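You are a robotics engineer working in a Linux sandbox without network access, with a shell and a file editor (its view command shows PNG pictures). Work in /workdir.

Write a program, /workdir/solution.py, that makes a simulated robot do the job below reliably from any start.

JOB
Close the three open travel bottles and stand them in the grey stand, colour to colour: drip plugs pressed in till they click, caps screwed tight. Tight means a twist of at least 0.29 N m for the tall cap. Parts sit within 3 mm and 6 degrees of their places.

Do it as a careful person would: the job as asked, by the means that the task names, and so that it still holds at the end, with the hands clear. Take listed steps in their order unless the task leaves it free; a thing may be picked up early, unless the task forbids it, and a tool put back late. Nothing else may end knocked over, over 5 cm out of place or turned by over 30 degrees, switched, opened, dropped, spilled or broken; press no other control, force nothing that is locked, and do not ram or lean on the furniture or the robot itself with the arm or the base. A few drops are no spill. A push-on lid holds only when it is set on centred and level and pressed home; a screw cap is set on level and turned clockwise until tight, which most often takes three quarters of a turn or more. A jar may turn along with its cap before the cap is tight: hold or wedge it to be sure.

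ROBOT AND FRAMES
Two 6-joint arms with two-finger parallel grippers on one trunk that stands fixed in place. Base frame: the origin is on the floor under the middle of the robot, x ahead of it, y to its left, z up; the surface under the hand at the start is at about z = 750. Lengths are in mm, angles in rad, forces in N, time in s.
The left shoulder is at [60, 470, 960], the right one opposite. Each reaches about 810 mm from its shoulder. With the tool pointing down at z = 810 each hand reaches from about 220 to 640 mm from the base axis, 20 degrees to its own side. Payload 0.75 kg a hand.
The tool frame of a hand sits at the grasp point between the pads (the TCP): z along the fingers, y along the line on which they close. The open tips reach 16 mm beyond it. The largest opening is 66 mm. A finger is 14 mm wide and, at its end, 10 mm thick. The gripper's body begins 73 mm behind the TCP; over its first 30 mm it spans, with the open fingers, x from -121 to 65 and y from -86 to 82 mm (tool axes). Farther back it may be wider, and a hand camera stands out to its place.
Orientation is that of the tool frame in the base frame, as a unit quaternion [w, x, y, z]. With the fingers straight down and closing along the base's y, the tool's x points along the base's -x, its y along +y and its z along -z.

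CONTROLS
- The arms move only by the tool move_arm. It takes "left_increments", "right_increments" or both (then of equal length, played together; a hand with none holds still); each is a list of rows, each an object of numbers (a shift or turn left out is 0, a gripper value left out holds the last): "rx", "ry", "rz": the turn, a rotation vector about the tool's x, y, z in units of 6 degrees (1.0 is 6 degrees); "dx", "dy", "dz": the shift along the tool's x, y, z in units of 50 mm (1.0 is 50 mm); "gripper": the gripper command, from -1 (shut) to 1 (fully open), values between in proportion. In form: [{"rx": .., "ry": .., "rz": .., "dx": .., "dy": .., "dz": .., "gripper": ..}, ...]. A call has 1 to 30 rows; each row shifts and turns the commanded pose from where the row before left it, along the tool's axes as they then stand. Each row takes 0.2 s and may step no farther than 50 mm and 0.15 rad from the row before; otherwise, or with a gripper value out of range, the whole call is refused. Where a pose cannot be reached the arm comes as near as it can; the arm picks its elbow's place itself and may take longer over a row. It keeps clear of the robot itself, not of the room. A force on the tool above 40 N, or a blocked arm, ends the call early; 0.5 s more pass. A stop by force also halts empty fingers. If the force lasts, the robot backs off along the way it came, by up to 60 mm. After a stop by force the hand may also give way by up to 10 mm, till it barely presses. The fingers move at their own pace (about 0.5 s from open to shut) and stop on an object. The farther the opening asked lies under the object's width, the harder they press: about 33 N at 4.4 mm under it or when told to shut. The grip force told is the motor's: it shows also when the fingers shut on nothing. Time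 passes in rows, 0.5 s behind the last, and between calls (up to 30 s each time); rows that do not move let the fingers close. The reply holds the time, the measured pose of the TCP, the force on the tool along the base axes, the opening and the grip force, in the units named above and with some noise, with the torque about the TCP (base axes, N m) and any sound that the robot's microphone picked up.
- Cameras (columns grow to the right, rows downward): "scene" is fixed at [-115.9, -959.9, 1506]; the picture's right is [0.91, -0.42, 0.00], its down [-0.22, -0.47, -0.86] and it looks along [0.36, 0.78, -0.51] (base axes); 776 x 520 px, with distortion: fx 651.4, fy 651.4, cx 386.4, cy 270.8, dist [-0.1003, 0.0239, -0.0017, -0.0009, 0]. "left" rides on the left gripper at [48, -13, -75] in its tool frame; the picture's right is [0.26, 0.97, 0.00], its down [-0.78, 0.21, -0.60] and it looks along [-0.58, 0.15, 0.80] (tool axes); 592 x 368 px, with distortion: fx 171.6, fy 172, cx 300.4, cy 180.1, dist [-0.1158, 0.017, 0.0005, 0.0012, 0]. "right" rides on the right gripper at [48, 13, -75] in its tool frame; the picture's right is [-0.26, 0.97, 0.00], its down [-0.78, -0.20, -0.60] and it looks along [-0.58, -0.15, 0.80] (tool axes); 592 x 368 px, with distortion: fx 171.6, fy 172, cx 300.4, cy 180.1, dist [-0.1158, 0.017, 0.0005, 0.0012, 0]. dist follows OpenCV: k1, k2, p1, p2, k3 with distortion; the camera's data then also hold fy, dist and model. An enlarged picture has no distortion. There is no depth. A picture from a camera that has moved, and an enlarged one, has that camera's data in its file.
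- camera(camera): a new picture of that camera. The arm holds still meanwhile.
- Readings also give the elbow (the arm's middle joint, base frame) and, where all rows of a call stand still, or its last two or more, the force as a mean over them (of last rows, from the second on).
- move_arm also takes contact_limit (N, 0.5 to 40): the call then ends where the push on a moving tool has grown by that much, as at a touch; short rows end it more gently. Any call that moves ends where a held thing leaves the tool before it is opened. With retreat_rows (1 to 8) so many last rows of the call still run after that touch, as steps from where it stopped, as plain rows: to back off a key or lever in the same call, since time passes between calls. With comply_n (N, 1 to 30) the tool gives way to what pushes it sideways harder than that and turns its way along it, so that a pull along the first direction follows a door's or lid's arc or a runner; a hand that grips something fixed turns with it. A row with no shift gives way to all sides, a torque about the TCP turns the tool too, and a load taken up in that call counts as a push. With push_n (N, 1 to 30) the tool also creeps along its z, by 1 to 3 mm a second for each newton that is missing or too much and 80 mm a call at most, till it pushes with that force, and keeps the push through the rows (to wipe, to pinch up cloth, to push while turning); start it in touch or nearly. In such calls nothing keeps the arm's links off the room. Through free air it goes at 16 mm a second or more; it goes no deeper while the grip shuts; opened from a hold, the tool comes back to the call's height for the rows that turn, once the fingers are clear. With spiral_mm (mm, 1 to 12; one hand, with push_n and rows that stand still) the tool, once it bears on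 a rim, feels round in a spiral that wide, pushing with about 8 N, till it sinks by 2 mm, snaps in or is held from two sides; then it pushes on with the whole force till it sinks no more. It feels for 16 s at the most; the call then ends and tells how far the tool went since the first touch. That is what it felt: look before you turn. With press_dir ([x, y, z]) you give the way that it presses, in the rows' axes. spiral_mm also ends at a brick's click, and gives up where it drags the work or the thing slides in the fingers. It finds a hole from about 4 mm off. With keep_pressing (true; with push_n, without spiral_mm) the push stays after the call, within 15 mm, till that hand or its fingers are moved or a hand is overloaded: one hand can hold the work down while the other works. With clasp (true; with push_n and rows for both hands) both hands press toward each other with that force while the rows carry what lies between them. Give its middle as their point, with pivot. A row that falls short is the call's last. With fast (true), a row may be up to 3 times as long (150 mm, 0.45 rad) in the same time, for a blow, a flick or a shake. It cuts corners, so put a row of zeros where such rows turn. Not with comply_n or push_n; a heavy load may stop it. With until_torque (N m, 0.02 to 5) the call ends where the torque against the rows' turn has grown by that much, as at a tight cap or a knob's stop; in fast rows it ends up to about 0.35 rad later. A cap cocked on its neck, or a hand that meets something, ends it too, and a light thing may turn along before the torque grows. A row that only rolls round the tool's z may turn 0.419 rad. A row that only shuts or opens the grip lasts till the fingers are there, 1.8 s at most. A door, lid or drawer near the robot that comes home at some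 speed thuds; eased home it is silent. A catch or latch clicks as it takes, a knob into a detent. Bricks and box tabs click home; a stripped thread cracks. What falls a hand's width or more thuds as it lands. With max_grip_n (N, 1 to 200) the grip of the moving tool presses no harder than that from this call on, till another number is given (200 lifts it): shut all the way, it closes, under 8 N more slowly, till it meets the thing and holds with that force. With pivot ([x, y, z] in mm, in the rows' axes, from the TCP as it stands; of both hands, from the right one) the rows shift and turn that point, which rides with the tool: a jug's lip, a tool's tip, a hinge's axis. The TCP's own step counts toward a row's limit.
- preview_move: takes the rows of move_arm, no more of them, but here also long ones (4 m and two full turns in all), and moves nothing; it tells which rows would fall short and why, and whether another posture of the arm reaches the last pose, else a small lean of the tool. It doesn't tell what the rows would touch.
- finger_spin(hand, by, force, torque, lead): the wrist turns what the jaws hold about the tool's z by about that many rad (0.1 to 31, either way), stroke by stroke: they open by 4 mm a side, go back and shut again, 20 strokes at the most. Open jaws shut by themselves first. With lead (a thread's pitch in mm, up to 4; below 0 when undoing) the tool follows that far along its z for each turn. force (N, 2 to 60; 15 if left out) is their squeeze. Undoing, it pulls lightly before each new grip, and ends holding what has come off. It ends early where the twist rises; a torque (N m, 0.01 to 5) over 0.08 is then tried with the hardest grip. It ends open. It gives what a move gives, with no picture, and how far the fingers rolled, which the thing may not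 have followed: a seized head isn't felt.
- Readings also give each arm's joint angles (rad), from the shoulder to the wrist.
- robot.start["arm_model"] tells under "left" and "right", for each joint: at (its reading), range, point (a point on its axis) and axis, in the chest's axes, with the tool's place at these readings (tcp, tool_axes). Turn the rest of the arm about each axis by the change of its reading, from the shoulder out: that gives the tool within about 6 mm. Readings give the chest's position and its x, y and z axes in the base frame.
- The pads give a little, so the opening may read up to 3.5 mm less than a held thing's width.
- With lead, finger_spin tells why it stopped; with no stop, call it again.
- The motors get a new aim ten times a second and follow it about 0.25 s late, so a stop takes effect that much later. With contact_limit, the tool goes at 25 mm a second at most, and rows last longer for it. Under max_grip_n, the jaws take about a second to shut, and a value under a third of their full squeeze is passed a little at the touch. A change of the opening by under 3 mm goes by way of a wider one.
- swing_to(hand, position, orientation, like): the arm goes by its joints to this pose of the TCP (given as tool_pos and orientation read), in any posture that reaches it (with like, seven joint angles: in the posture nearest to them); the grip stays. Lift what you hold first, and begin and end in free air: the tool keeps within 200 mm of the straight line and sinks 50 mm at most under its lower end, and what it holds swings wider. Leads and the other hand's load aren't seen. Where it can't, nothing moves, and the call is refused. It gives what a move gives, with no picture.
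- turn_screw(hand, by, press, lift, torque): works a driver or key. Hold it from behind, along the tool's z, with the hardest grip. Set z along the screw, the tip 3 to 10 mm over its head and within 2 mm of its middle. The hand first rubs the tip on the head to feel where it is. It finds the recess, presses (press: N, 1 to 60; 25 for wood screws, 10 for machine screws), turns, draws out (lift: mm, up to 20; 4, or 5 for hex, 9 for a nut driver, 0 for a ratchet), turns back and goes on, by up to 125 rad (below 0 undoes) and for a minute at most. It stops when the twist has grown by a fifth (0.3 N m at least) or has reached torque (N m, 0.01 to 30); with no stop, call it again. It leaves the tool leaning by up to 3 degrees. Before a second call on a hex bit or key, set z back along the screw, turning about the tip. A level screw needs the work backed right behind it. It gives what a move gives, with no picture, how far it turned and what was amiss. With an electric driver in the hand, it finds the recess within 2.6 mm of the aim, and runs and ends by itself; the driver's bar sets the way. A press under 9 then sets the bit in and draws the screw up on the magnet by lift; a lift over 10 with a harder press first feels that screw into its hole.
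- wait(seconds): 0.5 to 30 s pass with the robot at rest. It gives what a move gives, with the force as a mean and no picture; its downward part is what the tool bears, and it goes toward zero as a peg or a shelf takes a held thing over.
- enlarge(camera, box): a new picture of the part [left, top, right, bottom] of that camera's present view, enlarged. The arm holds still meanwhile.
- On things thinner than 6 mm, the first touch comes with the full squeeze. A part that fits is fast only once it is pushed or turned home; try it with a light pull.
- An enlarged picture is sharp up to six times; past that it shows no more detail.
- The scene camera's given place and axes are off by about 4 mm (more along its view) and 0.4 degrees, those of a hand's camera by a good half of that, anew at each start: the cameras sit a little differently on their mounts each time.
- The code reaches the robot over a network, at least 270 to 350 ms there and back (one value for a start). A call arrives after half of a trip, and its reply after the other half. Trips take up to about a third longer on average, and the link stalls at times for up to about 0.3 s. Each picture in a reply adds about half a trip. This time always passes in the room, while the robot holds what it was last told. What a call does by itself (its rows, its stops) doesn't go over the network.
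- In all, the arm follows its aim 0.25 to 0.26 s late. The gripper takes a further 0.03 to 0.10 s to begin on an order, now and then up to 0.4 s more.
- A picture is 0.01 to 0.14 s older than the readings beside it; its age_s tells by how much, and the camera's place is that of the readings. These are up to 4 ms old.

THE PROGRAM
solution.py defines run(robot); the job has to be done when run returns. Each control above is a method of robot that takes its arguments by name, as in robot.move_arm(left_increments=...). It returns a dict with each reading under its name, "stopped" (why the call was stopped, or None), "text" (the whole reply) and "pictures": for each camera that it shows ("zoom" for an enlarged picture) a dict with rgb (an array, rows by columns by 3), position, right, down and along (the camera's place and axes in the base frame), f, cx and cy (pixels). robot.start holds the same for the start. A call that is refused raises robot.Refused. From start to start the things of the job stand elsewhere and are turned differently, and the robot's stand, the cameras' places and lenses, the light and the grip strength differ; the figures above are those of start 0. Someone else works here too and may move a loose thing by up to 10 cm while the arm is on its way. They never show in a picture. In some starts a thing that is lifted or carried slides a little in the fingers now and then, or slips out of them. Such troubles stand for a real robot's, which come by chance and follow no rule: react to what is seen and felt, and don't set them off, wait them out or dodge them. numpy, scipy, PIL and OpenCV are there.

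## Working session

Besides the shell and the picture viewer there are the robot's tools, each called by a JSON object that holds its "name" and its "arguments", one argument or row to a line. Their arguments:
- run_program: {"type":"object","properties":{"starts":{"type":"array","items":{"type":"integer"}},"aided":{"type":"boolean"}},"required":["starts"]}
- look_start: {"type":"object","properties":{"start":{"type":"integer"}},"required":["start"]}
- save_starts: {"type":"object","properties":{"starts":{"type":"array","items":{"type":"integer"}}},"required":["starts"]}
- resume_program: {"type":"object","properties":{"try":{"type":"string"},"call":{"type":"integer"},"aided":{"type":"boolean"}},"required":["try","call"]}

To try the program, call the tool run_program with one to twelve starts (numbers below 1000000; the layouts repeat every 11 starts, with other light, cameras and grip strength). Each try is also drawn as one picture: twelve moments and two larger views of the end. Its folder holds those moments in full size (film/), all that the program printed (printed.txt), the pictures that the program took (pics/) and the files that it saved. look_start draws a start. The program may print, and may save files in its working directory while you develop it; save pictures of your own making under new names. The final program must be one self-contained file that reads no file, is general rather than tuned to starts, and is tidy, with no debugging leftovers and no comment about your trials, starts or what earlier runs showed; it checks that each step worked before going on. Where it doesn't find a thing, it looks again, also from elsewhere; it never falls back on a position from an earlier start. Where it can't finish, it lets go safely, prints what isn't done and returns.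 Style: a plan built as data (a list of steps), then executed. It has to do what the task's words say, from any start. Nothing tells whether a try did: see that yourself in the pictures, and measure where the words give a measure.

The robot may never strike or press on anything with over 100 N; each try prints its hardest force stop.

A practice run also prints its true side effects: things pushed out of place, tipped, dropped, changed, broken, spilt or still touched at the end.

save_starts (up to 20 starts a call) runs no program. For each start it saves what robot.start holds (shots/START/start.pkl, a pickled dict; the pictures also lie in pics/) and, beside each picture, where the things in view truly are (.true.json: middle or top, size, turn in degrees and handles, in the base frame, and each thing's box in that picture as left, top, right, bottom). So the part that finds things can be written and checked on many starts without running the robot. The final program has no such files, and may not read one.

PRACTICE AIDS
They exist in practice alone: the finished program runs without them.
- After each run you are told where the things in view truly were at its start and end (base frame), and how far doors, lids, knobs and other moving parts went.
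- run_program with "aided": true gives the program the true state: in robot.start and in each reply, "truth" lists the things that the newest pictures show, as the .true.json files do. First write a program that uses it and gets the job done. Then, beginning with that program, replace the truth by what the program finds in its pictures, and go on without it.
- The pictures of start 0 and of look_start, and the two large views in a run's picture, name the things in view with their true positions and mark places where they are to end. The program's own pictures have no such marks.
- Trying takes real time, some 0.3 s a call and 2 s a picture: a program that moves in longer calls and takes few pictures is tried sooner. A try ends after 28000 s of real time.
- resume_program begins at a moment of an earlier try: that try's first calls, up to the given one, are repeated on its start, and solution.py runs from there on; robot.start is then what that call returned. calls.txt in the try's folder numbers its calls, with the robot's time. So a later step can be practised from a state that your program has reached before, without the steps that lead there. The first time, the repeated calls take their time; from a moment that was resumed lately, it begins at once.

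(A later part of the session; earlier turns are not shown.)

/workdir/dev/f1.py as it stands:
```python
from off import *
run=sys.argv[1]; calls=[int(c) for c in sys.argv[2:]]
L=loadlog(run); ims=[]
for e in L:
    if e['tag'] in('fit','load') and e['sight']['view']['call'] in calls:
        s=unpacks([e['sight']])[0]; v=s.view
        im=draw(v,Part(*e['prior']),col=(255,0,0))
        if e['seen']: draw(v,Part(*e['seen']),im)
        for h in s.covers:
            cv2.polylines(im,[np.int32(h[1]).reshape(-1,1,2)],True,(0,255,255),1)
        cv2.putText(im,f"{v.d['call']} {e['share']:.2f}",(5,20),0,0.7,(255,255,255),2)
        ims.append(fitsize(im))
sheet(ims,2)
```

```bash
cd /workdir/runs; grep -v " go \|swing\|  rec " 015_start26/debug.txt | awk -F'[][ ]' '$2>800' | cut -c1-260 | head -130
```

```text
[812 1332]    line_up -> rise 26.2 F [ 0.7  0.7 14.8] off [4.2 4. ]
[813 1334]    sink -> rise 26.3 F [-0.1  0.3 18.3] off [4.8 5.4]
[818 1340]   load 0.85/1 dfoot [-0.1 -0.3  0.2] dtilt 0.1 w 27.3 the green cap at [ 438.7 -113.8  899.5] tilt 5.0 az -155 | err [ 3.3  1.8 -0.5] tilt 174 yaw 174
[819 1340]   fit r 1.00 d [-0.5  2.4  2.4] the green plug at [ 439.9 -111.   859.9] tilt 0.2 az 173 | err [-2.6  0.5  1.9] tilt 0 yaw 102
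[819 1340]   seat [ 439.9 -111.   843. ] stand [ 439.4 -114.5] 89.9
[834 1362]    line_up -> rise 26.1 F [-4.1 -3.2 15.5] off [2.2 2. ]
[835 1364]    sink -> rise 26.3 F [-0.3 -0.6 18.2] off [4.6 4.2]
[839 1369]   load 0.81/1 dfoot [-0.2 -0.1 -0.1] dtilt 0.5 w 27.2 the green cap at [ 435.1 -116.   894.6] tilt 4.4 az -154 | err [ 3.7  1.5 -0.4] tilt 175 yaw 174
[840 1369]   fit r 1.00 d [-0.5  2.   2.2] the green plug at [ 439.9 -111.4  859.7] tilt 0.3 az -154 | err [-2.5  1.2  1.7] tilt 0 yaw 101
[840 1369]   seat [ 439.9 -111.4  843. ] stand [ 439.4 -114.5] 89.9
[855 1391]    line_up -> rise 26.1 F [-0.6 -0.1 15.3] off [3.4 4. ]
[856 1392]    sink -> rise 25.9 F [-2.  -1.2 17. ] off [3.6 4.5]
[860 1397]   load 0.82/1 dfoot [-0.2 -0.1  0.1] dtilt 0.3 w 27.3 the green cap at [ 435.4 -117.2  894.3] tilt 4.7 az -153 | err [2.9 1.4 0.3] tilt 175 yaw 175
[861 1397]   fit r 1.00 d [-0.7  2.3  2.2] the green plug at [ 439.7 -111.1  859.7] tilt 0.3 az -150 | err [-2.8  0.4  1.7] tilt 0 yaw 102
[861 1397]   seat [ 439.7 -111.1  843. ] stand [ 439.4 -114.5] 89.9
[876 1419]    line_up -> rise 26.1 F [-0.7 -0.3 16.5] off [2.8 4.1]
[877 1421]    sink -> rise 26.1 F [-3.3 -2.4 20.6] off [3.5 3.4]
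[881 1426]   load 0.82/1 dfoot [-0.1  0.   0. ] dtilt 0.1 w 27.3 the green cap at [ 434.3 -117.1  894.3] tilt 4.9 az -156 | err [3.9 1.5 0.3] tilt 175 yaw 175
[882 1426]   fit r 1.00 d [-0.2  2.5  2.4] the green plug at [ 440.1 -111.   859.9] tilt 0.3 az -152 | err [-2.3  0.6  1.9] tilt 0 yaw 102
[882 1426]   seat [ 440.1 -111.   843. ] stand [ 439.4 -114.5] 89.9
[897 1448]    line_up -> rise 26.0 F [-0.1  0.9 16.6] off [4.2 4.6]
[898 1450]    sink -> rise 26.0 F [-1.4 -1.9 18.1] off [4.9 4.8]
[903 1456]   load 0.87/1 dfoot [-0.1  0.   0.1] dtilt 0.1 w 27.3 the green cap at [ 438.1 -114.5  897.6] tilt 5.8 az -151 | err [ 2.6  2.1 -0.4] tilt 174 yaw 175
[904 1456]   fit r 1.00 d [-0.2  3.1  1.9] the green plug at [ 440.2 -110.3  859.4] tilt 0.3 az -168 | err [-2.3  1.2  1.4] tilt 0 yaw 103
[904 1456]   seat [ 440.2 -110.3  843. ] stand [ 439.4 -114.5] 89.9
[919 1479]    line_up -> rise 26.3 F [-1.1 -1.5 17.1] off [3.9 2.9]
[920 1480]    sink -> rise 26.4 F [-1.2 -1.  19.6] off [5.4 5.1]
[922 1483] PRINT Setback while trying to set the green cap on its bottle: the green cap keeps catching on the rim
[927 1493]   load 0.79/7 dfoot [ 0.2 -0.3 -0.4] dtilt 0.2 w 27.2 the green cap at [ 302.  -219.7  803. ] tilt 83.1 az -87 | err [ 1.7  0.6 -0. ] tilt 97 yaw 22
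[928 1497]    >>  stopped in row 6 (right hand): the force on the tool passed its limit at 50 N (the readings are from after the stop); the commanded pose is now the measured one
[928 1497] PRINT Setback while freeing the hands: the right arm was stopped: stopped in row 6 (right hand): the force on the tool passed its limit at 50 N (the readings are from after the stop); the commanded pose is now the measured one
[933 1502]   load 0.82/1 dfoot [ 0.1 -0.1 -0. ] dtilt 0.1 w 27.2 the green cap at [ 304.1 -216.2  806.4] tilt 84.0 az -87 | err [ 1.8  1.1 -1.6] tilt 96 yaw 20
[934 1506]    >>  stopped in row 6 (right hand): the force on the tool passed its limit at 50 N (the readings are from after the stop); the commanded pose is now the measured one
[934 1506] PRINT Setback while freeing the hands: the right arm was stopped: stopped in row 6 (right hand): the force on the tool passed its limit at 50 N (the readings are from after the stop); the commanded pose is now the measured one
[939 1511]   load 0.80/1 dfoot [ 0. -0. -0.] dtilt 0.1 w 27.2 the green cap at [ 304.1 -215.3  806.2] tilt 83.9 az -87 | err [ 0.8  1.1 -0.8] tilt 96 yaw 21
[940 1514]    >>  stopped in row 6 (right hand): the force on the tool passed its limit at 50 N (the readings are from after the stop); the commanded pose is now the measured one
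[940 1514] PRINT Setback while freeing the hands: the right arm was stopped: stopped in row 6 (right hand): the force on the tool passed its limit at 50 N (the readings are from after the stop); the commanded pose is now the measured one
[940 1514] SEARCH [('cap', 'green')]
[945 1528]    >> thud 
[985 1568]    found NOT ('cap', 'green')
[985 1568] PRINT Setback while trying to set the green cap on its bottle: the green cap is not in sight
[988 1579]   load 0.07/7 dfoot [0. 0. 0.] dtilt 0.0 w 65.9 the green cap at [ 306.6 -215.7  807.5] tilt 83.6 az -86 | err [  -9.6 -103.3   43.5] tilt 90 yaw -80
[989 1582]    >>  stopped in row 7 (right hand): the force on the tool passed its limit at 48 N (the readings are from after the stop); the commanded pose is now the measured one
[989 1582] PRINT Setback while freeing the hands: the right arm was stopped: stopped in row 7 (right hand): the force on the tool passed its limit at 48 N (the readings are from after the stop); the commanded pose is now the measured one
[994 1588]   load 0.10/7 dfoot [0. 0. 0.] dtilt 0.0 w 65.9 the green cap at [ 303.5 -214.9  805.9] tilt 84.0 az -86 | err [ -12.8 -102.5   41.9] tilt 90 yaw -80
[995 1592]    >>  stopped in row 6 (right hand): the force on the tool passed its limit at 49 N (the readings are from after the stop); the commanded pose is now the measured one
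[995 1592] PRINT Setback while freeing the hands: the right arm was stopped: stopped in row 6 (right hand): the force on the tool passed its limit at 49 N (the readings are from after the stop); the commanded pose is now the measured one
[1000 1598]   load 0.09/7 dfoot [0. 0. 0.] dtilt 0.0 w 65.9 the green cap at [ 305.3 -214.7  808.4] tilt 83.6 az -86 | err [ -11.  -102.3   44.4] tilt 90 yaw -80
[1001 1601]    >>  stopped in row 7 (right hand): the force on the tool passed its limit at 50 N (the readings are from after the stop); the commanded pose is now the measured one
[1001 1601] PRINT Setback while freeing the hands: the right arm was stopped: stopped in row 7 (right hand): the force on the tool passed its limit at 50 N (the readings are from after the stop); the commanded pose is now the measured one
[1001 1601] SEARCH [('cap', 'green')]
[1044 1650]    found NOT ('cap', 'green')
[1044 1650] PRINT Setback while trying to set the green cap on its bottle: the green cap is not in sight
[1047 1660]   load 0.06/7 dfoot [0. 0. 0.] dtilt 0.0 w 65.9 the green cap at [ 306.2 -214.6  806.8] tilt 83.4 az -86 | err [ -10.1 -102.2   42.8] tilt 90 yaw -80
[1048 1663]    >>  stopped in row 7 (right hand): the force on the tool passed its limit at 43 N (the readings are from after the stop); the commanded pose is now the measured one
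[1048 1663] PRINT Setback while freeing the hands: the right arm was stopped: stopped in row 7 (right hand): the force on the tool passed its limit at 43 N (the readings are from after the stop); the commanded pose is now the measured one
[1053 1669]   load 0.09/7 dfoot [0. 0. 0.] dtilt 0.0 w 65.9 the green cap at [ 302.7 -215.1  807.1] tilt 84.0 az -86 | err [ -13.6 -102.7   43.1] tilt 90 yaw -80
[1054 1672]    >>  stopped in row 7 (right hand): the force on the tool passed its limit at 43 N (the readings are from after the stop); the commanded pose is now the measured one
[1054 1672] PRINT Setback while freeing the hands: the right arm was stopped: stopped in row 7 (right hand): the force on the tool passed its limit at 43 N (the readings are from after the stop); the commanded pose is now the measured one
[1059 1678]   load 0.09/7 dfoot [0. 0. 0.] dtilt 0.0 w 65.9 the green cap at [ 303.4 -216.5  806.7] tilt 83.7 az -86 | err [ -12.9 -104.1   42.7] tilt 90 yaw -80
[1060 1682]    >>  stopped in row 7 (right hand): the force on the tool passed its limit at 45 N (the readings are from after the stop); the commanded pose is now the measured one
[1060 1682] PRINT Setback while freeing the hands: the right arm was stopped: stopped in row 7 (right hand): the force on the tool passed its limit at 45 N (the readings are from after the stop); the commanded pose is now the measured one
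[1060 1682] SEARCH [('cap', 'green')]
[1104 1732]    found NOT ('cap', 'green')
[1104 1732] PRINT Setback while trying to set the green cap on its bottle: the green cap is not in sight
[1107 1742]   load 0.07/7 dfoot [0. 0. 0.] dtilt 0.0 w 65.9 the green cap at [ 307.3 -214.   808.7] tilt 83.6 az -86 | err [  -9.  -101.7   44.7] tilt 90 yaw -80
[1108 1746]    >>  stopped in row 7 (right hand): the force on the tool passed its limit at 45 N (the readings are from after the stop); the commanded pose is now the measured one
[1108 1746] PRINT Setback while freeing the hands: the right arm was stopped: stopped in row 7 (right hand): the force on the tool passed its limit at 45 N (the readings are from after the stop); the commanded pose is now the measured one
[1113 1751]   load 0.10/7 dfoot [0. 0. 0.] dtilt 0.0 w 65.9 the green cap at [ 303.2 -214.7  806.3] tilt 83.8 az -86 | err [ -13.1 -102.4   42.3] tilt 90 yaw -80
[1114 1755]    >>  stopped in row 7 (right hand): the force on the tool passed its limit at 48 N (the readings are from after the stop); the commanded pose is now the measured one
[1114 1755] PRINT Setback while freeing the hands: the right arm was stopped: stopped in row 7 (right hand): the force on the tool passed its limit at 48 N (the readings are from after the stop); the commanded pose is now the measured one
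[1119 1760]   load 0.10/7 dfoot [0. 0. 0.] dtilt 0.0 w 65.9 the green cap at [ 304.4 -215.6  807.4] tilt 83.8 az -86 | err [ -11.9 -103.2   43.4] tilt 90 yaw -80
[1120 1764]    >>  stopped in row 7 (right hand): the force on the tool passed its limit at 48 N (the readings are from after the stop); the commanded pose is now the measured one
[1120 1764] PRINT Setback while freeing the hands: the right arm was stopped: stopped in row 7 (right hand): the force on the tool passed its limit at 48 N (the readings are from after the stop); the commanded pose is now the measured one
[1120 1764] SEARCH [('cap', 'green')]
[1163 1813]    found NOT ('cap', 'green')
[1163 1813] PRINT Setback while trying to set the green cap on its bottle: the green cap is not in sight
[1166 1823]   load 0.07/7 dfoot [0. 0. 0.] dtilt 0.0 w 65.9 the green cap at [ 307.2 -216.   805.4] tilt 83.4 az -86 | err [  -9.1 -103.6   41.4] tilt 90 yaw -80
[1167 1827]    >>  stopped in row 6 (right hand): the force on the tool passed its limit at 40 N (the readings are from after the stop); the commanded pose is now the measured one
[1167 1827] PRINT Setback while freeing the hands: the right arm was stopped: stopped in row 6 (right hand): the force on the tool passed its limit at 40 N (the readings are from after the stop); the commanded pose is now the measured one
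[1172 1832]   load 0.12/7 dfoot [0. 0. 0.] dtilt 0.0 w 65.9 the green cap at [ 304.7 -215.6  807.8] tilt 83.7 az -86 | err [ -11.6 -103.3   43.8] tilt 90 yaw -80
[1173 1836]    >>  stopped in row 7 (right hand): the force on the tool passed its limit at 48 N (the readings are from after the stop); the commanded pose is now the measured one
[1173 1836] PRINT Setback while freeing the hands: the right arm was stopped: stopped in row 7 (right hand): the force on the tool passed its limit at 48 N (the readings are from after the stop); the commanded pose is now the measured one
[1178 1841]   load 0.13/7 dfoot [0. 0. 0.] dtilt 0.0 w 65.9 the green cap at [ 304.1 -215.2  807.7] tilt 83.7 az -86 | err [ -12.2 -102.8   43.7] tilt 90 yaw -80
[1179 1845]    >>  stopped in row 7 (right hand): the force on the tool passed its limit at 43 N (the readings are from after the stop); the commanded pose is now the measured one
[1179 1845] PRINT Setback while freeing the hands: the right arm was stopped: stopped in row 7 (right hand): the force on the tool passed its limit at 43 N (the readings are from after the stop); the commanded pose is now the measured one
[1179 1845] SEARCH [('cap', 'green')]
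[1222 1893]    found NOT ('cap', 'green')
[1222 1893] PRINT Setback while trying to set the green cap on its bottle: the green cap is not in sight
[1225 1903]   load 0.08/7 dfoot [0. 0. 0.] dtilt 0.0 w 65.9 the green cap at [ 306.1 -215.3  806.4] tilt 83.4 az -86 | err [ -10.2 -102.9   42.4] tilt 90 yaw -80
[1226 1907]    >>  stopped in row 7 (right hand): the force on the tool passed its limit at 40 N (the readings are from after the stop); the commanded pose is now the measured one
[1226 1907] PRINT Setback while freeing the hands: the right arm was stopped: stopped in row 7 (right hand): the force on the tool passed its limit at 40 N (the readings are from after the stop); the commanded pose is now the measured one
[1231 1913]   load 0.11/7 dfoot [0. 0. 0.] dtilt 0.0 w 65.9 the green cap at [ 304.  -216.6  805.8] tilt 83.7 az -86 | err [ -12.3 -104.3   41.8] tilt 90 yaw -80
[1232 1916]    >>  stopped in row 6 (right hand): the force on the tool passed its limit at 44 N (the readings are from after the stop); the commanded pose is now the measured one
[1232 1916] PRINT Setback while freeing the hands: the right arm was stopped: stopped in row 6 (right hand): the force on the tool passed its limit at 44 N (the readings are from after the stop); the commanded pose is now the measured one
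[1237 1922]   load 0.09/7 dfoot [0. 0. 0.] dtilt 0.0 w 65.9 the green cap at [ 304.5 -214.1  807.7] tilt 83.9 az -86 | err [ -11.8 -101.8   43.7] tilt 90 yaw -80
[1238 1925]    >>  stopped in row 7 (right hand): the force on the tool passed its limit at 45 N (the readings are from after the stop); the commanded pose is now the measured one
[1238 1925] PRINT Setback while freeing the hands: the right arm was stopped: stopped in row 7 (right hand): the force on the tool passed its limit at 45 N (the readings are from after the stop); the commanded pose is now the measured one
[1238 1925] STEP move the green bottle to its own hole
[1241 1925] PLAN toward_seat the green bottle right g0 lean 0 hd -157 c 0.0+0.0 to [ 439.4 -174.5  762. ] g0 sweep 0 []
[1247 1944]   fit r 0.77 d [3.6 3.6 0.1] the green bottle at [ 444.  -109.8  808.1] tilt 0.5 az 15 | err [1.6 1.7 0.1] tilt 0 yaw -32
[1249 1947]   fit r 0.32 NONE the green bottle at [ 444.  -109.8  808.1] tilt 0.5 az 15 | err [1.6 1.7 0.1] tilt 0 yaw -32
[1249 1947] PRINT Setback while trying to move the green bottle to its own hole: the green bottle is not where it was
[1255 1960] SEARCH [('bottle', 'green')]
[1305 2013]    found NOT ('bottle', 'green')
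[1305 2013] PRINT Setback while trying to move the green bottle to its own hole: the green bottle is not in sight
[1309 2030] SEARCH [('bottle', 'green')]
[1360 2085]    found NOT ('bottle', 'green')
[1360 2085] PRINT Setback while trying to move the green bottle to its own hole: the green bottle is not in sight
[1365 2103] SEARCH [('bottle', 'green')]
[1415 2157]    found NOT ('bottle', 'green')
[1415 2157] PRINT Setback while trying to move the green bottle to its own hole: the green bottle is not in sight
[1419 2174] SEARCH [('bottle', 'green')]
[1469 2227]    found NOT ('bottle', 'green')
[1469 2227] PRINT Setback while trying to move the green bottle to its own hole: the green bottle is not in sight
[1473 2244] SEARCH [('bottle', 'green')]
[1523 2298]    found NOT ('bottle', 'green')
[1523 2298] PRINT Setback while trying to move the green bottle to its own hole: the green bottle is not in sight
[1529 2317] SEARCH [('bottle', 'green')]
[1579 2370]    found NOT ('bottle', 'green')
[1579 2370] PRINT Setback while trying to move the green bottle to its own hole: the green bottle is not in sight
[1583 2387] SEARCH [('bottle', 'green')]
[1633 2441]    found NOT ('bottle', 'green')
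[1633 2441] PRINT Setback while trying to move the green bottle to its own hole: the green bottle is not in sight
[1637 2458] SEARCH [('bottle', 'green')]
[1687 2514]    found NOT ('bottle', 'green')
[1687 2514] PRINT Setback while trying to move the green bottle to its own hole: the green bottle is not in sight
[1692 2532] SEARCH [('bottle', 'green')]
[1742 2586]    found NOT ('bottle', 'green')
[1742 2586] PRINT Setback while trying to move the green bottle to its own hole: the green bottle is not in sight
```

```bash
cd /workdir/runs; grep -n "green cap" 015_start26/debug.txt | grep -v " rec " | cut -c1-250 | head -20; awk -F'[][ ]' '$2>=922 && $2<=935' 015_start26/debug.txt | cut -c1-250; sed -n 925,932p 015_start26/calls.txt | cut -c1-400
```

```text
31:[119 223]   fit l 0.82 d [-1.7 -1.9  0.6] the green cap at [319.5   9.8 764.8] tilt 90.1 az -9 | err [ 0.8 -2.2  0.8] tilt 90 yaw 82
32:[122 234]   fit r 0.86 d [-0.6 -0.4  0.1] the green cap at [320.6  11.3 764.3] tilt 90.5 az -8 | err [ 1.9 -0.7  0.3] tilt 90 yaw 82
44:[128 245]    found the green cap at [320.6  11.3 764.3] tilt 90.5 az -8 | err [ 1.9 -0.7  0.3] tilt 90 yaw 82
127:[207 371] STEP set the green cap on its bottle
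128:[210 371] PLAN toward_seat the green cap right g75f lean 16 hd 172 c 0.6+0.4 to [ 440.4 -113.4  843. ] g75 sweep 0 []
132:[214 384]   fit r 0.93 d [-1.2  0.8 -0.2] the green cap at [319.4  12.1 764.1] tilt 89.9 az -8 | err [1.8 1.5 0.1] tilt 90 yaw 82
135:[217 389]   fit r 0.96 d [-0.   0.1 -0. ] the green cap at [319.4  12.2 764.1] tilt 89.8 az -8 | err [1.8 1.6 0.1] tilt 90 yaw 82
139:[225 405]   load 0.96/1 dfoot [ 0.5 -0.1 -0.7] dtilt 1.1 w 26.9 the green cap at [ 447.1 -129.   901.7] tilt 0.8 az -38 | err [ 2.7  1.6 -0.3] tilt 179 yaw 118
162:[246 436]      swing r ok 215 d 0.01 [ 442.5 -124.9  901.6] the green cap
163:[247 436]   load 0.96/1 dfoot [ 0. -0. -0.] dtilt 0.0 w 26.9 the green cap at [ 447.3 -129.7  899.5] tilt 0.9 az -19 | err [ 2.9  0.9 -0.5] tilt 179 yaw 118
186:[268 466]   load 0.97/1 dfoot [0. 0. 0.] dtilt 0.1 w 26.9 the green cap at [ 447.5 -128.7  898.8] tilt 1.2 az -17 | err [ 3.1  1.8 -0.2] tilt 179 yaw 119
209:[289 495]   load 0.97/1 dfoot [0. 0. 0.] dtilt 0.0 w 26.9 the green cap at [ 449.3 -125.5  901.7] tilt 1.3 az -9 | err [ 2.9  1.1 -0.3] tilt 179 yaw 119
232:[310 524]   load 0.97/1 dfoot [ 0. -0. -0.] dtilt 0.0 w 26.9 the green cap at [ 447.3 -128.3  901.1] tilt 1.7 az -20 | err [2.9 1.3 0.1] tilt 178 yaw 119
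255:[331 555]      swing r ok 229 d 0.01 [ 442.6 -122.7  902.3] the green cap
256:[332 555]   load 0.97/1 dfoot [ 0. -0. -0.] dtilt 0.0 w 26.9 the green cap at [ 447.3 -127.6  900.4] tilt 1.3 az -21 | err [2.9 0.9 0.4] tilt 179 yaw 118
279:[353 585]   load 0.97/1 dfoot [0. 0. 0.] dtilt 0.0 w 26.9 the green cap at [ 446.2 -125.2  899.6] tilt 1.4 az -29 | err [ 2.8  1.4 -0.4] tilt 178 yaw 119
302:[374 614]   load 0.96/1 dfoot [0. 0. 0.] dtilt 0.0 w 26.9 the green cap at [ 446.5 -128.2  897.9] tilt 1.6 az -26 | err [ 3.1  1.4 -0.1] tilt 178 yaw 119
325:[395 643]   load 0.96/1 dfoot [0. 0. 0.] dtilt 0.0 w 26.9 the green cap at [ 448.5 -129.   898.5] tilt 1.7 az -28 | err [ 3.1  1.6 -0.5] tilt 178 yaw 119
348:[414 672] PRINT Setback while trying to set the green cap on its bottle: the green cap keeps catching on the rim
351:[418 678]      swing r ok 225 d 0.02 [ 435.8 -111.4  919.5] the green cap
[922 1483] PRINT Setback while trying to set the green cap on its bottle: the green cap keeps catching on the rim
[924 1486]   go  put_down
[925 1491]       go r n20 z 896.0 e [-4.8 -2.1 -4. ] [-0.7  0.6  0. ] F [ 3.4  2.7 -0.6]
[926 1493]       go r n6 z 805.6 e [-4.1 -4.7 -4.5] [-0.8  1.2 -0.1] F [0.6 0.3 1.3]
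[927 1493]   load 0.79/7 dfoot [ 0.2 -0.3 -0.4] dtilt 0.2 w 27.2 the green cap at [ 302.  -219.7  803. ] tilt 83.1 az -87 | err [ 1.7  0.6 -0. ] tilt 97 yaw 22
[928 1497]    >>  stopped in row 6 (right hand): the force on the tool passed its limit at 50 N (the readings are from after the stop); the commanded pose is now the measured one
[928 1497]       go r n5 z 778.9 e [ 3.  -3.   8.9] [-0.7  0.8 -1.9] F [-0.6  2.   4.8]
[928 1497] PRINT Setback while freeing the hands: the right arm was stopped: stopped in row 6 (right hand): the force on the tool passed its limit at 50 N (the readings are from after the stop); the commanded pose is now the measured one
[930 1500]   go  put_down
[931 1501]      swing r ok 84 d 0.00 [ 311.7 -234.6  778.6] the green cap
[932 1502]       go r n4 z 808.1 e [-2.4 -1.3 -2.1] [ 0.1  0.9 -0.5] F [ 2.7  1.1 -3.1]
[933 1502]   load 0.82/1 dfoot [ 0.1 -0.1 -0. ] dtilt 0.1 w 27.2 the green cap at [ 304.1 -216.2  806.4] tilt 84.0 az -87 | err [ 1.8  1.1 -1.6] tilt 96 yaw 20
[934 1506]    >>  stopped in row 6 (right hand): the force on the tool passed its limit at 50 N (the readings are from after the stop); the commanded pose is now the measured one
[934 1506]       go r n5 z 779.3 e [ 1.8 -1.5  9.4] [-0.5  0.6 -1.7] F [-0.3  0.6  5.3]
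[934 1506] PRINT Setback while freeing the hands: the right arm was stopped: stopped in row 6 (right hand): the force on the tool passed its limit at 50 N (the readings are from after the stop); the commanded pose is now the measured one
925 1491.1 s move_arm
926 1493.4 s move_arm
927 1493.8 s enlarge
928 1496.8 s move_arm
929 1498.1 s wait
930 1499.5 s wait
931 1500.6 s swing_to
932 1502.4 s move_arm
```

```bash
cd /workdir/dev; python3 f1.py 015_start26 927 1247 1249 1047
```

```text
(no output)
```

View /workdir/pics/a.png

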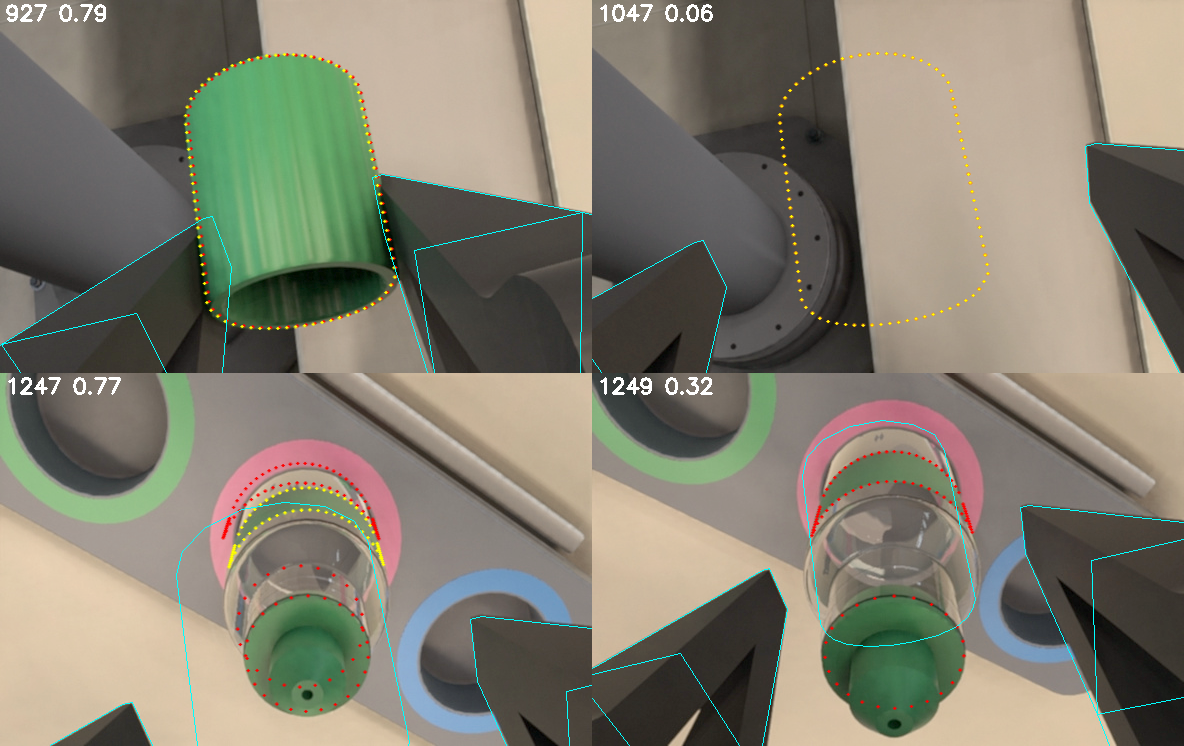

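```bash
cd /workdir/runs; grep -v " go \|swing\|  rec " 015_start26/debug.txt | awk -F'[][ ]' '$2>=414 && $2<=790' | grep -v "line_up\|sink ->\|  seat\|green plug" | cut -c1-260 | head -70
```

```text
[414 672] PRINT Setback while trying to set the green cap on its bottle: the green cap keeps catching on the rim
[421 684]   load 1.00/1 dfoot [ 0.1 -0.   0.2] dtilt 0.1 w 26.9 the green cap at [318.9  11.6 800.6] tilt 91.5 az -8 | err [ 1.3  2.  -0.4] tilt 88 yaw 77
[427 694]   fit r 0.94 d [-0.5  1.1 -0.6] the green cap at [316.5  13.4 763.6] tilt 90.6 az -9 | err [ 1.9  1.7 -0.4] tilt 89 yaw 79
[431 701] PLAN toward_seat the green cap right g75 lean 16 hd 171 c 0.4+0.0 to [ 440.4 -113.4  843. ] g75 sweep 0 []
[433 710]   fit r 0.98 d [-0.2 -0.9 -0.3] the green cap at [316.3  12.5 764.1] tilt 88.9 az -9 | err [1.7 0.8 0.1] tilt 89 yaw 79
[436 714]   fit r 0.88 d [ 0.9  0.2 -0.1] the green cap at [317.2  12.7 763.9] tilt 89.0 az -9 | err [ 2.6  1.1 -0.1] tilt 89 yaw 79
[439 719]     shut r 27.1 32.5
[446 734]   load 0.95/1 dfoot [ 0.7 -0.1 -0.3] dtilt 1.2 w 27.1 the green cap at [ 439.7 -116.1  900.2] tilt 0.9 az -143 | err [1.3 0.5 1.2] tilt 179 yaw -150
[467 763]   load 0.97/1 dfoot [ 0.1 -0.  -0.2] dtilt 0.4 w 27.1 the green cap at [ 437.4 -117.9  897.5] tilt 0.2 az -160 | err [0.9 0.6 0.5] tilt 177 yaw -150
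[488 793]   load 0.97/1 dfoot [-0. -0.  0.] dtilt 0.6 w 27.1 the green cap at [ 435.1 -117.4  895.3] tilt 0.5 az 64 | err [1.7 1.1 0.3] tilt 177 yaw -150
[509 824]   load 0.95/1 dfoot [ 0. -0.  0.] dtilt 0.7 w 27.1 the green cap at [ 436.1 -117.   897.2] tilt 0.6 az 158 | err [0.7 0.6 0.2] tilt 177 yaw -150
[531 854]   load 0.95/1 dfoot [-0.2 -0.   0.3] dtilt 0.3 w 27.1 the green cap at [ 435.8 -115.6  898.1] tilt 0.7 az 153 | err [1.3 0.9 0.1] tilt 178 yaw -150
[552 884]   load 0.95/1 dfoot [ 0.  -0.  -0.1] dtilt 0.1 w 27.1 the green cap at [ 435.3 -116.4  896.9] tilt 0.7 az 120 | err [1.8 1.1 0.9] tilt 177 yaw -150
[573 914]   load 0.95/1 dfoot [-0.  0.  0.] dtilt 0.1 w 27.1 the green cap at [ 436.9 -116.6  896.9] tilt 0.6 az 146 | err [1.5 0.9 0.9] tilt 178 yaw -150
[594 944]   load 0.95/1 dfoot [-0.  0.  0.] dtilt 0.0 w 27.1 the green cap at [ 434.9 -115.8  897.5] tilt 1.0 az 143 | err [1.5 0.8 0.5] tilt 178 yaw -150
[616 975]   load 0.95/1 dfoot [ 0.  -0.  -0.1] dtilt 0.0 w 27.1 the green cap at [ 436.3 -117.6  897.8] tilt 0.8 az 161 | err [1.8 0.9 0.8] tilt 178 yaw -150
[635 1003] PRINT Setback while trying to set the green cap on its bottle: the green cap keeps catching on the rim
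[643 1018]   load 0.90/1 dfoot [ 0.2  0.  -0.1] dtilt 2.5 w 27.1 the green cap at [311.2   7.8 802.7] tilt 87.6 az -7 | err [1.6 1.2 1.7] tilt 88 yaw 74
[649 1028]   fit r 0.97 d [-0.5 -0.2 -0. ] the green cap at [316.    9.7 764.2] tilt 88.7 az -9 | err [1.4 1.1 0.2] tilt 90 yaw 81
[653 1034] PLAN toward_seat the green cap left g75 lean 20 hd -142 c 0.2+0.5 to [ 440.4 -113.4  843. ] g75 sweep 0 []
[656 1057]   fit l 0.98 d [-0.7  0.1 -0.8] the green cap at [315.3   9.8 763.5] tilt 88.0 az -9 | err [ 0.7  1.2 -0.5] tilt 90 yaw 81
[658 1060]   fit l 0.99 d [-0.1 -0.   0.1] the green cap at [315.1   9.8 763.6] tilt 87.5 az -8 | err [ 0.5  1.2 -0.4] tilt 90 yaw 81
[661 1064]     shut l 27.8 32.9
[669 1087] PRINT Setback while trying to set the green cap on its bottle: the left arm has no clear way
[674 1095]   load 0.92/1 dfoot [ 0.6  0.7 -0.4] dtilt 0.9 w 27.7 the green cap at [316.1  10.7 805.8] tilt 87.8 az -9 | err [ 1.5  1.1 -0.2] tilt 91 yaw 84
[680 1104]   fit l 0.98 d [ 1.  -0.4 -1.1] the green cap at [315.3   9.  763.6] tilt 88.2 az -9 | err [ 0.7  1.4 -0.4] tilt 90 yaw 81
[684 1110] PLAN toward_seat the green cap left g60 lean 32 hd -164 c 0.6+0.7 to [ 440.4 -113.4  843. ] g60 sweep 0 []
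[686 1120]   fit l 0.92 d [-0.4 -0.1 -2.2] the green cap at [314.9   9.  762.4] tilt 90.4 az -9 | err [ 0.3  1.3 -1.6] tilt 90 yaw 81
[689 1124]   fit l 0.93 d [ 0.2 -0.   0.4] the green cap at [315.    9.  762.8] tilt 90.0 az -9 | err [ 0.4  1.3 -1.2] tilt 90 yaw 81
[691 1128] PRINT Setback while trying to set the green cap on its bottle: the fingers do not get to the green cap
[700 1140] PLAN toward_seat the green cap right g90f lean 0 hd 171 c 0.3+0.1 to [ 307.9 -197.9  764.5] g90 sweep 0 []
[702 1162]   fit r 0.92 d [ 0.6  0.  -0.6] the green cap at [315.7   9.  763.6] tilt 90.1 az -9 | err [ 1.   1.4 -0.4] tilt 90 yaw 81
[705 1167]   fit r 0.95 d [0.1 0.5 0.2] the green cap at [315.7   9.5 763.8] tilt 89.9 az -9 | err [ 1.1  1.8 -0.2] tilt 90 yaw 81
[708 1172]     shut r 26.8 33.2
[711 1178]   load 0.89/1 dfoot [-0.3 -0.2  0.8] dtilt 0.2 w 26.8 the green cap at [ 308.5 -215.6  810.8] tilt 89.0 az -85 | err [ 2.2  1.8 -1.2] tilt 91 yaw 8
[717 1187]   fit r 0.91 d [-0.8  0.  -0.7] the green cap at [ 307.  -216.7  763.5] tilt 89.9 az -86 | err [ 1.7  0.6 -0.5] tilt 90 yaw 4
[717 1187] PLAN toward_seat the green cap right g45 lean 45 hd 94 c 0.5+0.7 to [ 440.4 -113.4  843. ] g45 sweep 0 []
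[722 1203]   fit r 0.93 d [-0.1 -0.3 -0.3] the green cap at [ 306.9 -217.   763.9] tilt 89.8 az -86 | err [ 1.6  0.3 -0.1] tilt 90 yaw 4
[724 1205]   fit r 0.90 d [-0.1  0.1 -0. ] the green cap at [ 306.7 -216.9  763.8] tilt 90.0 az -86 | err [ 1.4  0.4 -0.2] tilt 90 yaw 4
[727 1210]     shut r 27.6 33.0
[733 1224]   load 0.87/1 dfoot [2.1 0.6 0.2] dtilt 0.5 w 27.5 the green cap at [ 436.6 -115.5  896.1] tilt 0.7 az 21 | err [3.2 2.  0.1] tilt 178 yaw 172
[754 1252]   load 0.79/7 dfoot [-1.4 -0.   1.1] dtilt 3.1 w 27.7 the green cap at [ 436.5 -114.9  895.7] tilt 2.1 az -168 | err [ 3.1  1.6 -0.3] tilt 176 yaw 174
[775 1281]   load 0.81/1 dfoot [-0.7 -0.1  0.2] dtilt 2.1 w 27.1 the green cap at [ 435.1 -114.   896.9] tilt 4.3 az -157 | err [ 3.6  2.5 -0.1] tilt 175 yaw 174
```

```bash
cd /workdir/runs; for d in 015_*; do echo == $d $(grep -c "swing . ok" $d/debug.txt); grep ">> REFUSED" -A1 $d/debug.txt | grep -v "^--" | cut -c1-330 | head -24; done
```

```text
== 015_start23 27
== 015_start24 22
== 015_start25 27
[403 755]    >> REFUSED swing_to it found no way there; nothing moved {'position': array([ 511.3, -329.9,  872.6]), 'like': array([ 0.3,  0.3,  0. ,  2.3,  0. , -0.3,  0.1])} [[-0.0, -0.22, 1.91, -0.0, 1.45, 0.0], [0.6, 0.18, 2.3, -0.65, 0.36, -0.6]]
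[403 755]      swing r REFUSED 137 d 0.71 [ 381.6 -287.7  828.3] the pink plug
== 015_start26 53
[664 1072]    >> REFUSED swing_to it found no way there; nothing moved {'position': array([483.1, -94.2, 917.2]), 'like': array([ 0.8,  0.8,  0. ,  1.3, -1. , -0.4,  0.9])} [[0.87, 0.78, 1.21, -0.45, 0.35, 0.77], [0.0, -0.22, 1.91, 0.0, 1.46, 0.0]]
[664 1072]      swing l REFUSED 149 d 0.70 [500.7 -35.1 878.3] the green cap
[666 1076]    >> REFUSED swing_to it found no way there; nothing moved {'position': array([484.4, -95.8, 976. ]), 'like': array([ 0.8,  0.7,  0. ,  1.2, -1.2, -0.3,  1. ])} [[0.86, 0.69, 1.15, -0.47, 0.34, 0.68], [0.0, -0.22, 1.91, 0.0, 1.46, 0.0]]
[666 1076]      swing l REFUSED 161 d 0.70 [516.3 -45.1 971.5] the green cap
[669 1087]    >> REFUSED swing_to it found no way there; nothing moved {'position': array([502.6, -88.9, 944.2]), 'like': array([ 0.8,  0.8,  0. ,  1.3, -0.7, -0.3,  0.5])} [[0.84, 0.68, 1.18, 0.98, 0.32, -1.12], [0.0, -0.22, 1.91, 0.0, 1.46, 0.0]]
[669 1087]      swing l REFUSED 195 d 1.67 [475.4 -82.2 983.3] the green cap
== 015_start28 23
== 015_start29 24
== 015_start31 22
== 015_start32 34
== 015_start36 30
[420 752]    >> REFUSED swing_to it found no way there; nothing moved {'position': array([ 510.2, -330.4,  868.1]), 'like': array([ 0.3,  0.3,  0. ,  2.3,  0. , -0.3,  0.1])} [[-0.0, -0.22, 1.9, -0.01, 1.45, -0.01], [0.58, 0.2, 2.27, -0.6, 0.36, -0.52]]
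[420 752]      swing r REFUSED 11 d 0.70 [ 392.6 -295.4  826.5] the pink plug
== 015_start40 24
== 015_start42 40
[659 1058]    >> REFUSED swing_to it found no way there; nothing moved {'position': array([ 432.8, -207.1,  845.6]), 'like': array([ 0.7,  0.3,  0. ,  2.1, -0.9,  0.3,  1.4])} [[0.0, -0.22, 1.91, -0.0, 1.46, 0.0], [0.71, 0.43, 2.11, 0.82, -0.34, -0.24]]
[659 1058]      swing r REFUSED 38 d 1.67 [ 468.4 -200.4  826.9] the green cap
[660 1060]    >> REFUSED swing_to it found no way there; nothing moved {'position': array([ 469.7, -181.7,  988.8]), 'like': array([ 0.7,  0.1,  0. ,  2. , -1. ,  0.3,  1.5])} [[0.0, -0.22, 1.91, -0.0, 1.46, 0.0], [0.71, 0.41, 2.1, 0.72, -0.31, -0.14]]
[660 1060]      swing r REFUSED 41 d 1.67 [ 467.8 -190.2  835.8] the green cap
[660 1060]    >> REFUSED swing_to it found no way there; nothing moved {'position': array([ 461.5, -153.7, 1033.3]), 'like': array([ 0.7,  0. ,  0. ,  1.9, -0.3,  0.3,  0.8])} [[0.0, -0.22, 1.91, -0.0, 1.46, 0.0], [0.71, 0.41, 2.1, 0.72, -0.31, -0.14]]
[660 1060]      swing r REFUSED 41 d 1.05 [ 467.8 -190.2  835.8] the green cap
[687 1110]    >> REFUSED swing_to it found no way there; nothing moved {'position': array([ 429.7, -202.1,  844.2]), 'like': array([ 0.7,  0.3,  0. ,  2.1, -0.8,  0.3,  1.4])} [[0.0, -0.22, 1.91, -0.0, 1.46, -0.0], [0.72, 0.43, 2.09, 0.78, -0.31, -0.16]]
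[687 1110]      swing r REFUSED 35 d 1.59 [ 466.7 -190.7  827.6] the green cap
[687 1110]    >> REFUSED swing_to it found no way there; nothing moved {'position': array([ 467.1, -171. ,  988.7]), 'like': array([ 0.7,  0.1,  0. ,  2. , -0.9,  0.3,  1.5])} [[0.0, -0.22, 1.91, -0.0, 1.46, -0.0], [0.72, 0.43, 2.09, 0.78, -0.31, -0.16]]
[687 1110]      swing r REFUSED 35 d 1.66 [ 466.7 -190.7  827.6] the green cap
[687 1110]    >> REFUSED swing_to it found no way there; nothing moved {'position': array([ 457.2, -143. , 1017.5]), 'like': array([ 0.7,  0.1,  0. ,  1.9, -0.2,  0.3,  0.8])} [[0.0, -0.22, 1.91, -0.0, 1.46, -0.0], [0.72, 0.43, 2.09, 0.78, -0.31, -0.16]]
[687 1110]      swing r REFUSED 35 d 1.03 [ 466.7 -190.7  827.6] the green cap
[1402 2160]    >> REFUSED swing_to it found no way there; nothing moved {'position': array([393.9, -22.8, 922.2]), 'like': array([ 0.8,  0.4,  0. ,  1.9, -1.3, -0.3,  0.8])} [[0.01, -0.22, 1.91, -0.0, 1.46, 0.0], [0.89, 0.22, 2.01, -0.96, 0.34, -0.67]]
[1402 2160]      swing r REFUSED 188 d 1.40 [ 413.9 -144.4  903.7] the green cap
[1406 2170]    >> REFUSED swing_to it found no way there; nothing moved {'position': array([425.1, -23.9, 937.6]), 'like': array([ 0.8,  0.4,  0. ,  1.9, -0.9, -0.3,  0.6])} [[0.01, -0.22, 1.91, -0.0, 1.46, 0.0], [0.8, 0.34, 1.84, 1.07, 0.31, -1.4]]
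[1406 2170]      swing r REFUSED 7 d 1.96 [405.1 -52.7 920.6] the green cap
[1409 2177]    >> REFUSED swing_to it found no way there; nothing moved {'position': array([421.5, -18.1, 950.2]), 'like': array([ 0.8,  0.4,  0. ,  1.8, -1. , -0.3,  0.7])} [[0.01, -0.22, 1.91, -0.0, 1.46, 0.0], [0.8, 0.23, 1.74, 0.65, 0.34, -0.94]]
[1409 2177]      swing r REFUSED 28 d 1.65 [423.2 -52.2 997.7] the green cap
[1434 2227]    >> REFUSED swing_to it found no way there; nothing moved {'position': array([385.5, -27.9, 922.9]), 'like': array([ 0.9,  0.3,  0. ,  2. , -0.3, -0.4, -0.2])} [[0.01, -0.22, 1.91, -0.0, 1.46, 0.0], [0.83, 0.23, 1.95, -0.32, 0.35, -1.17]]
[1434 2227]      swing r REFUSED 167 d 1.00 [ 408.2 -135.4  903.3] the green cap
[1436 2232]    >> REFUSED swing_to it found no way there; nothing moved {'position': array([386.9, -21.7, 963.4]), 'like': array([ 0.9,  0.3,  0. ,  2. , -0.4, -0.4, -0. ])} [[0.01, -0.22, 1.91, -0.0, 1.46, 0.0], [0.85, 0.17, 1.9, -0.29, 0.32, -0.95]]
[1436 2232]      swing r REFUSED 179 d 0.93 [ 415.3 -112.   954.6] the green cap
[1438 2236]    >> REFUSED swing_to it found no way there; nothing moved {'position': array([ 370.1,   -8.5, 1047.6]), 'like': array([ 0.9,  0.2,  0. ,  1.9, -0.6, -0.3,  0.5])} [[0.01, -0.22, 1.91, -0.0, 1.46, 0.0], [0.86, 0.1, 1.79, -0.32, 0.31, -0.56]]
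[1438 2236]      swing r REFUSED 193 d 1.08 [ 429.   -87.6 1038. ] the green cap
== 015_start43 23
```

```bash
cd /workdir/runs; grep -H "swing . ok" 01[345]_*/debug.txt | grep "the " | awk '{for(i=1;i<=NF;i++) if($i=="d" && $(i+1)>0.2) print}' | cut -c1-200; echo; grep -H "swing . ok" 01[345]_*/debug.txt | grep -v "the " | awk '{for(i=1;i<=NF;i++) if($i=="d" && $(i+1)>0.2) n++} END{print n}'; grep -H "swing . REF" 01[34]_*/debug.txt | cut -c1-150
```

```text
014_start14/debug.txt:[247 436]      swing r ok 198 d 0.79 [393.5 -93.3 921. ] the green plug
014_start14/debug.txt:[256 452]      swing r ok 25 d 0.70 [374.5 -56.1 831.7] the green plug
014_start15/debug.txt:[473 870]      swing l ok 163 d 0.63 [550.7 -21.6 856.7] the pink plug
014_start18/debug.txt:[341 542]      swing l ok 72 d 0.38 [592.2 -10.8 857.8] the pink bottle
014_start21/debug.txt:[119 204]      swing r ok 155 d 1.32 [416.1 162.3 897.4] the blue bottle
015_start23/debug.txt:[615 1024]      swing r ok 0 d 0.60 [ 496.4 -395.5  825.3] the blue plug
015_start25/debug.txt:[406 763]      swing r ok 156 d 0.46 [ 499.8 -327.7  961.5] the pink plug
015_start25/debug.txt:[408 765]      swing r ok 0 d 0.34 [ 507.9 -323.5  862. ] the pink plug
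015_start26/debug.txt:[443 730]      swing r ok 138 d 0.68 [455.  -87.9 910.1] the green cap
015_start26/debug.txt:[640 1012]      swing r ok 65 d 0.69 [453.5 -35.1 874. ] the green cap
015_start29/debug.txt:[369 597]      swing l ok 74 d 0.38 [597.6 -10.2 854.8] the pink bottle
015_start29/debug.txt:[646 1056]      swing l ok 32 d 0.69 [396.6 188.8 824.3] the blue plug
015_start36/debug.txt:[177 325]      swing r ok 0 d 0.59 [ 460.7 -328.2  824.9] the green plug
015_start36/debug.txt:[423 759]      swing r ok 29 d 0.51 [ 504.3 -331.3  960.2] the pink plug
015_start36/debug.txt:[425 762]      swing r ok 0 d 0.33 [ 512.4 -328.8  861. ] the pink plug
015_start40/debug.txt:[348 554]      swing l ok 74 d 0.39 [596.5 -22.5 854.7] the pink bottle
015_start40/debug.txt:[635 1040]      swing l ok 0 d 0.67 [382.3 138.5 820.6] the blue plug

287
014_start15/debug.txt:[507 924]      swing r REFUSED 29 d 1.36 [207.1 -74.5 826.5] 
014_start17/debug.txt:[416 663]      swing r REFUSED 46 d 1.28 [463.  -16.6 956.4] the blue cap
014_start17/debug.txt:[417 663]      swing r REFUSED 46 d 1.09 [463.  -16.6 956.4] the blue cap
014_start17/debug.txt:[418 663]      swing r REFUSED 46 d 2.40 [463.  -16.6 956.4] the blue cap
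014_start17/debug.txt:[449 720]      swing r REFUSED 42 d 1.24 [462.9 -15.9 953. ] the blue cap
014_start17/debug.txt:[451 722]      swing r REFUSED 46 d 1.09 [463.2 -14.9 959.9] the blue cap
014_start17/debug.txt:[452 722]      swing r REFUSED 46 d 2.42 [463.2 -14.9 959.9] the blue cap
014_start17/debug.txt:[483 778]      swing r REFUSED 41 d 1.25 [462.2 -15.9 956. ] the blue cap
014_start17/debug.txt:[484 778]      swing r REFUSED 41 d 1.07 [462.2 -15.9 956. ] the blue cap
014_start17/debug.txt:[485 778]      swing r REFUSED 41 d 2.42 [462.2 -15.9 956. ] the blue cap
014_start17/debug.txt:[516 834]      swing r REFUSED 43 d 1.27 [462.6 -15.7 957.1] the blue cap
014_start17/debug.txt:[517 834]      swing r REFUSED 43 d 1.08 [462.6 -15.7 957.1] the blue cap
014_start17/debug.txt:[518 834]      swing r REFUSED 43 d 2.41 [462.6 -15.7 957.1] the blue cap
014_start18/debug.txt:[626 1004]      swing r REFUSED 201 d 0.07 [294.2  18.9 825.7] 
014_start21/debug.txt:[215 355]      swing r REFUSED 7 d 1.46 [465.4 -40.2 865.3] the blue plug
014_start21/debug.txt:[218 360]      swing r REFUSED 21 d 1.29 [461.6  31.4 956.4] the blue plug
014_start21/debug.txt:[221 365]      swing r REFUSED 35 d 1.20 [ 448.4   86.6 1037.3] the blue plug
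```

```bash
cd /workdir/runs; for s in 25 29 32 36; do echo == $s; grep -v " go \|  rec " 015_start$s/debug.txt | grep -B7 -A3 "PRINT Setback" | cut -c1-230; done
```

```text
== 25
[143 277]      swing l ok 248 d 0.01 [ 352.8  472.6 1029.4] 
[146 282]   fit r 0.86 d [ 1.1  1.7 -1.6] the green plug at [ 331.2 -306.6  757.4] tilt 117.5 az -87 | err [ 1.5  0.5 -1.6] tilt 117 yaw -172
[148 285]   fit r 0.97 d [ 0.1 -0.2  0.5] the green plug at [ 331.3 -306.8  757.9] tilt 116.9 az -87 | err [ 1.5  0.3 -1.1] tilt 117 yaw -172
[151 290]     shut r 20.7 30.8
[154 296]   load 0.91/1 dfoot [-0.1 -0.2 -4.6] dtilt 0.8 w 20.7 the green plug at [ 444.  -322.1  799.3] tilt 116.0 az -159 | err [ 1.3  0.2 -0.7] tilt 117 yaw 115
[160 305]   fit r 0.89 d [-1.5  2.4 -0.9] the green plug at [ 441.1 -320.   758.1] tilt 117.6 az -151 | err [ 1.4 -0.7 -0.9] tilt 118 yaw 115
[160 305] PLAN toward_seat the green plug right g78 lean 40 hd 29 c 1.6+0.0 to [ 482.2 -321.4  753.3] g78 sweep 0 []
[160 305] PRINT Setback while trying to press the green drip plug in till it clicks: the right arm has no clear way
[166 322] PLAN toward_seat the green plug right g117f lean 1 hd 29 c 0.0+0.1 to [ 492.6 -325.5  764.2] g117 sweep 0 []
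[168 337]      swing r ok 212 d 0.00 [ 444.4 -317.1  808.1] 
[169 337]   fit r 0.87 d [ 0.3  0.  -1.4] the green plug at [ 441.4 -320.   757.5] tilt 117.5 az -150 | err [ 1.7 -0.7 -1.5] tilt 118 yaw 115
== 29
[181 308]    sink -> rise 1.0 F [ 0.1 -0.3  7.1] off [2.5 2.2]
[182 309]    >> snap 
[182 309]    press -> rise -0.5 F [-1.6 -2.  10.7] off 
[186 314]   fit r 0.89 d [-3.2 -2.   1.5] the green plug at [ 448.3 -113.6  858.4] tilt 0.2 az -89 | err [-0.7 -0.7  0.4] tilt 0 yaw -175
[186 314] STEP set the green cap on its bottle
[189 314] PLAN toward_seat the green cap right g30 lean 30 hd 30 c 0.6+0.0 to [ 448.8 -112.8  843. ] g30 sweep 0 []
[192 322]   fit r 0.00 NONE the green cap at [634.3 -77.6 766.4] tilt 0.0 az 0 | err [-30.6  63.1   0.4] tilt 0 yaw 3
[192 322] PRINT Setback while trying to set the green cap on its bottle: the green cap is not where it was
[195 331] SEARCH [('cap', 'green')]
[204 339]    found the green cap at [ 666.7 -141.4  766.4] tilt 0.0 az 0 | err [ 1.7 -0.7  0.4] tilt 0 yaw 3
[207 339] PLAN toward_seat the green cap right g45f lean 45 hd 60 c 0.4+0.3 to [ 448.8 -112.8  843. ] g45 sweep 0 []
== 32
[53 118]      swing r ok 0 d 0.53 [369.2  35.1 959.5] 
[54 120]      swing r ok 0 d 0.01 [370.9  34.2 959.9] 
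[55 121]      swing r ok 0 d 0.70 [373.   33.  924.2] 
[56 123]      swing r ok 0 d 0.59 [372.5  34.1 925. ] 
[57 124]      swing r ok 0 d 0.33 [ 371.3   34.9 1041.2] 
[59 128]      swing r ok 4 d 0.75 [372.9  33.7 924.7] 
[60 129]      swing r ok 0 d 0.28 [373.1  33.6 924.7] 
[60 129] PRINT Setback while trying to tie the right hand and its camera to the stand: the right arm has no clear way
[63 134]      swing r ok 0 d 0.32 [464.8 -97.4 946.3] 
[82 174]      swing r ok 108 d 0.65 [336.3  32.7 950.3] 
[84 176]      swing r ok 0 d 0.56 [373.3  33.  923.5] 
== 36
[382 655]     shut r 21.1 32.5
[385 660]   load 0.98/1 dfoot [-0.2  0.1  0.1] dtilt 0.3 w 21.1 the pink plug at [ 389.7 -327.5  791.9] tilt 116.7 az 154 | err [ 0.7  0.1 -0.1] tilt 117 yaw -150
[391 669]   fit r 0.90 d [-0.9  0.3 -0.2] the pink plug at [ 387.3 -326.8  758.8] tilt 118.2 az 154 | err [-0.8  0.9 -0.2] tilt 117 yaw -150
[391 669] PLAN toward_seat the pink plug right g78 lean 40 hd -26 c 0.5+0.0 to [ 507.5 -327.5  753.3] g78 sweep 0 []
[394 685]   fit r 1.00 d [-0.   0.1 -0.2] the pink plug at [ 387.2 -326.7  758.8] tilt 117.2 az 154 | err [-0.8  0.9 -0.2] tilt 117 yaw -150
[396 687]   fit r 0.98 d [-0.3 -0.5 -0.2] the pink plug at [ 386.9 -327.2  758.6] tilt 117.1 az 154 | err [-1.1  0.4 -0.4] tilt 117 yaw -150
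[399 693]     shut r 11.6 33.2
[399 693] PRINT Setback while trying to press the pink drip plug in till it clicks: the fingers did not close on the pink plug
[408 706] PLAN toward_seat the pink plug right g78 lean 39 hd -26 c 1.0+0.6 to [ 507.5 -327.5  753.3] g78 sweep 0 []
[410 735]   fit r 1.00 d [ 2.2 -7.3 -0. ] the pink plug at [ 389.1 -334.5  759. ] tilt 117.5 az 144 | err [ 0.1  0.1 -0. ] tilt 118 yaw -135
[413 739]   fit r 0.99 d [-0.1  0.3  0.1] the pink plug at [ 389.  -334.3  759. ] tilt 117.6 az 144 | err [-0.   0.3  0. ] tilt 118 yaw -135
```

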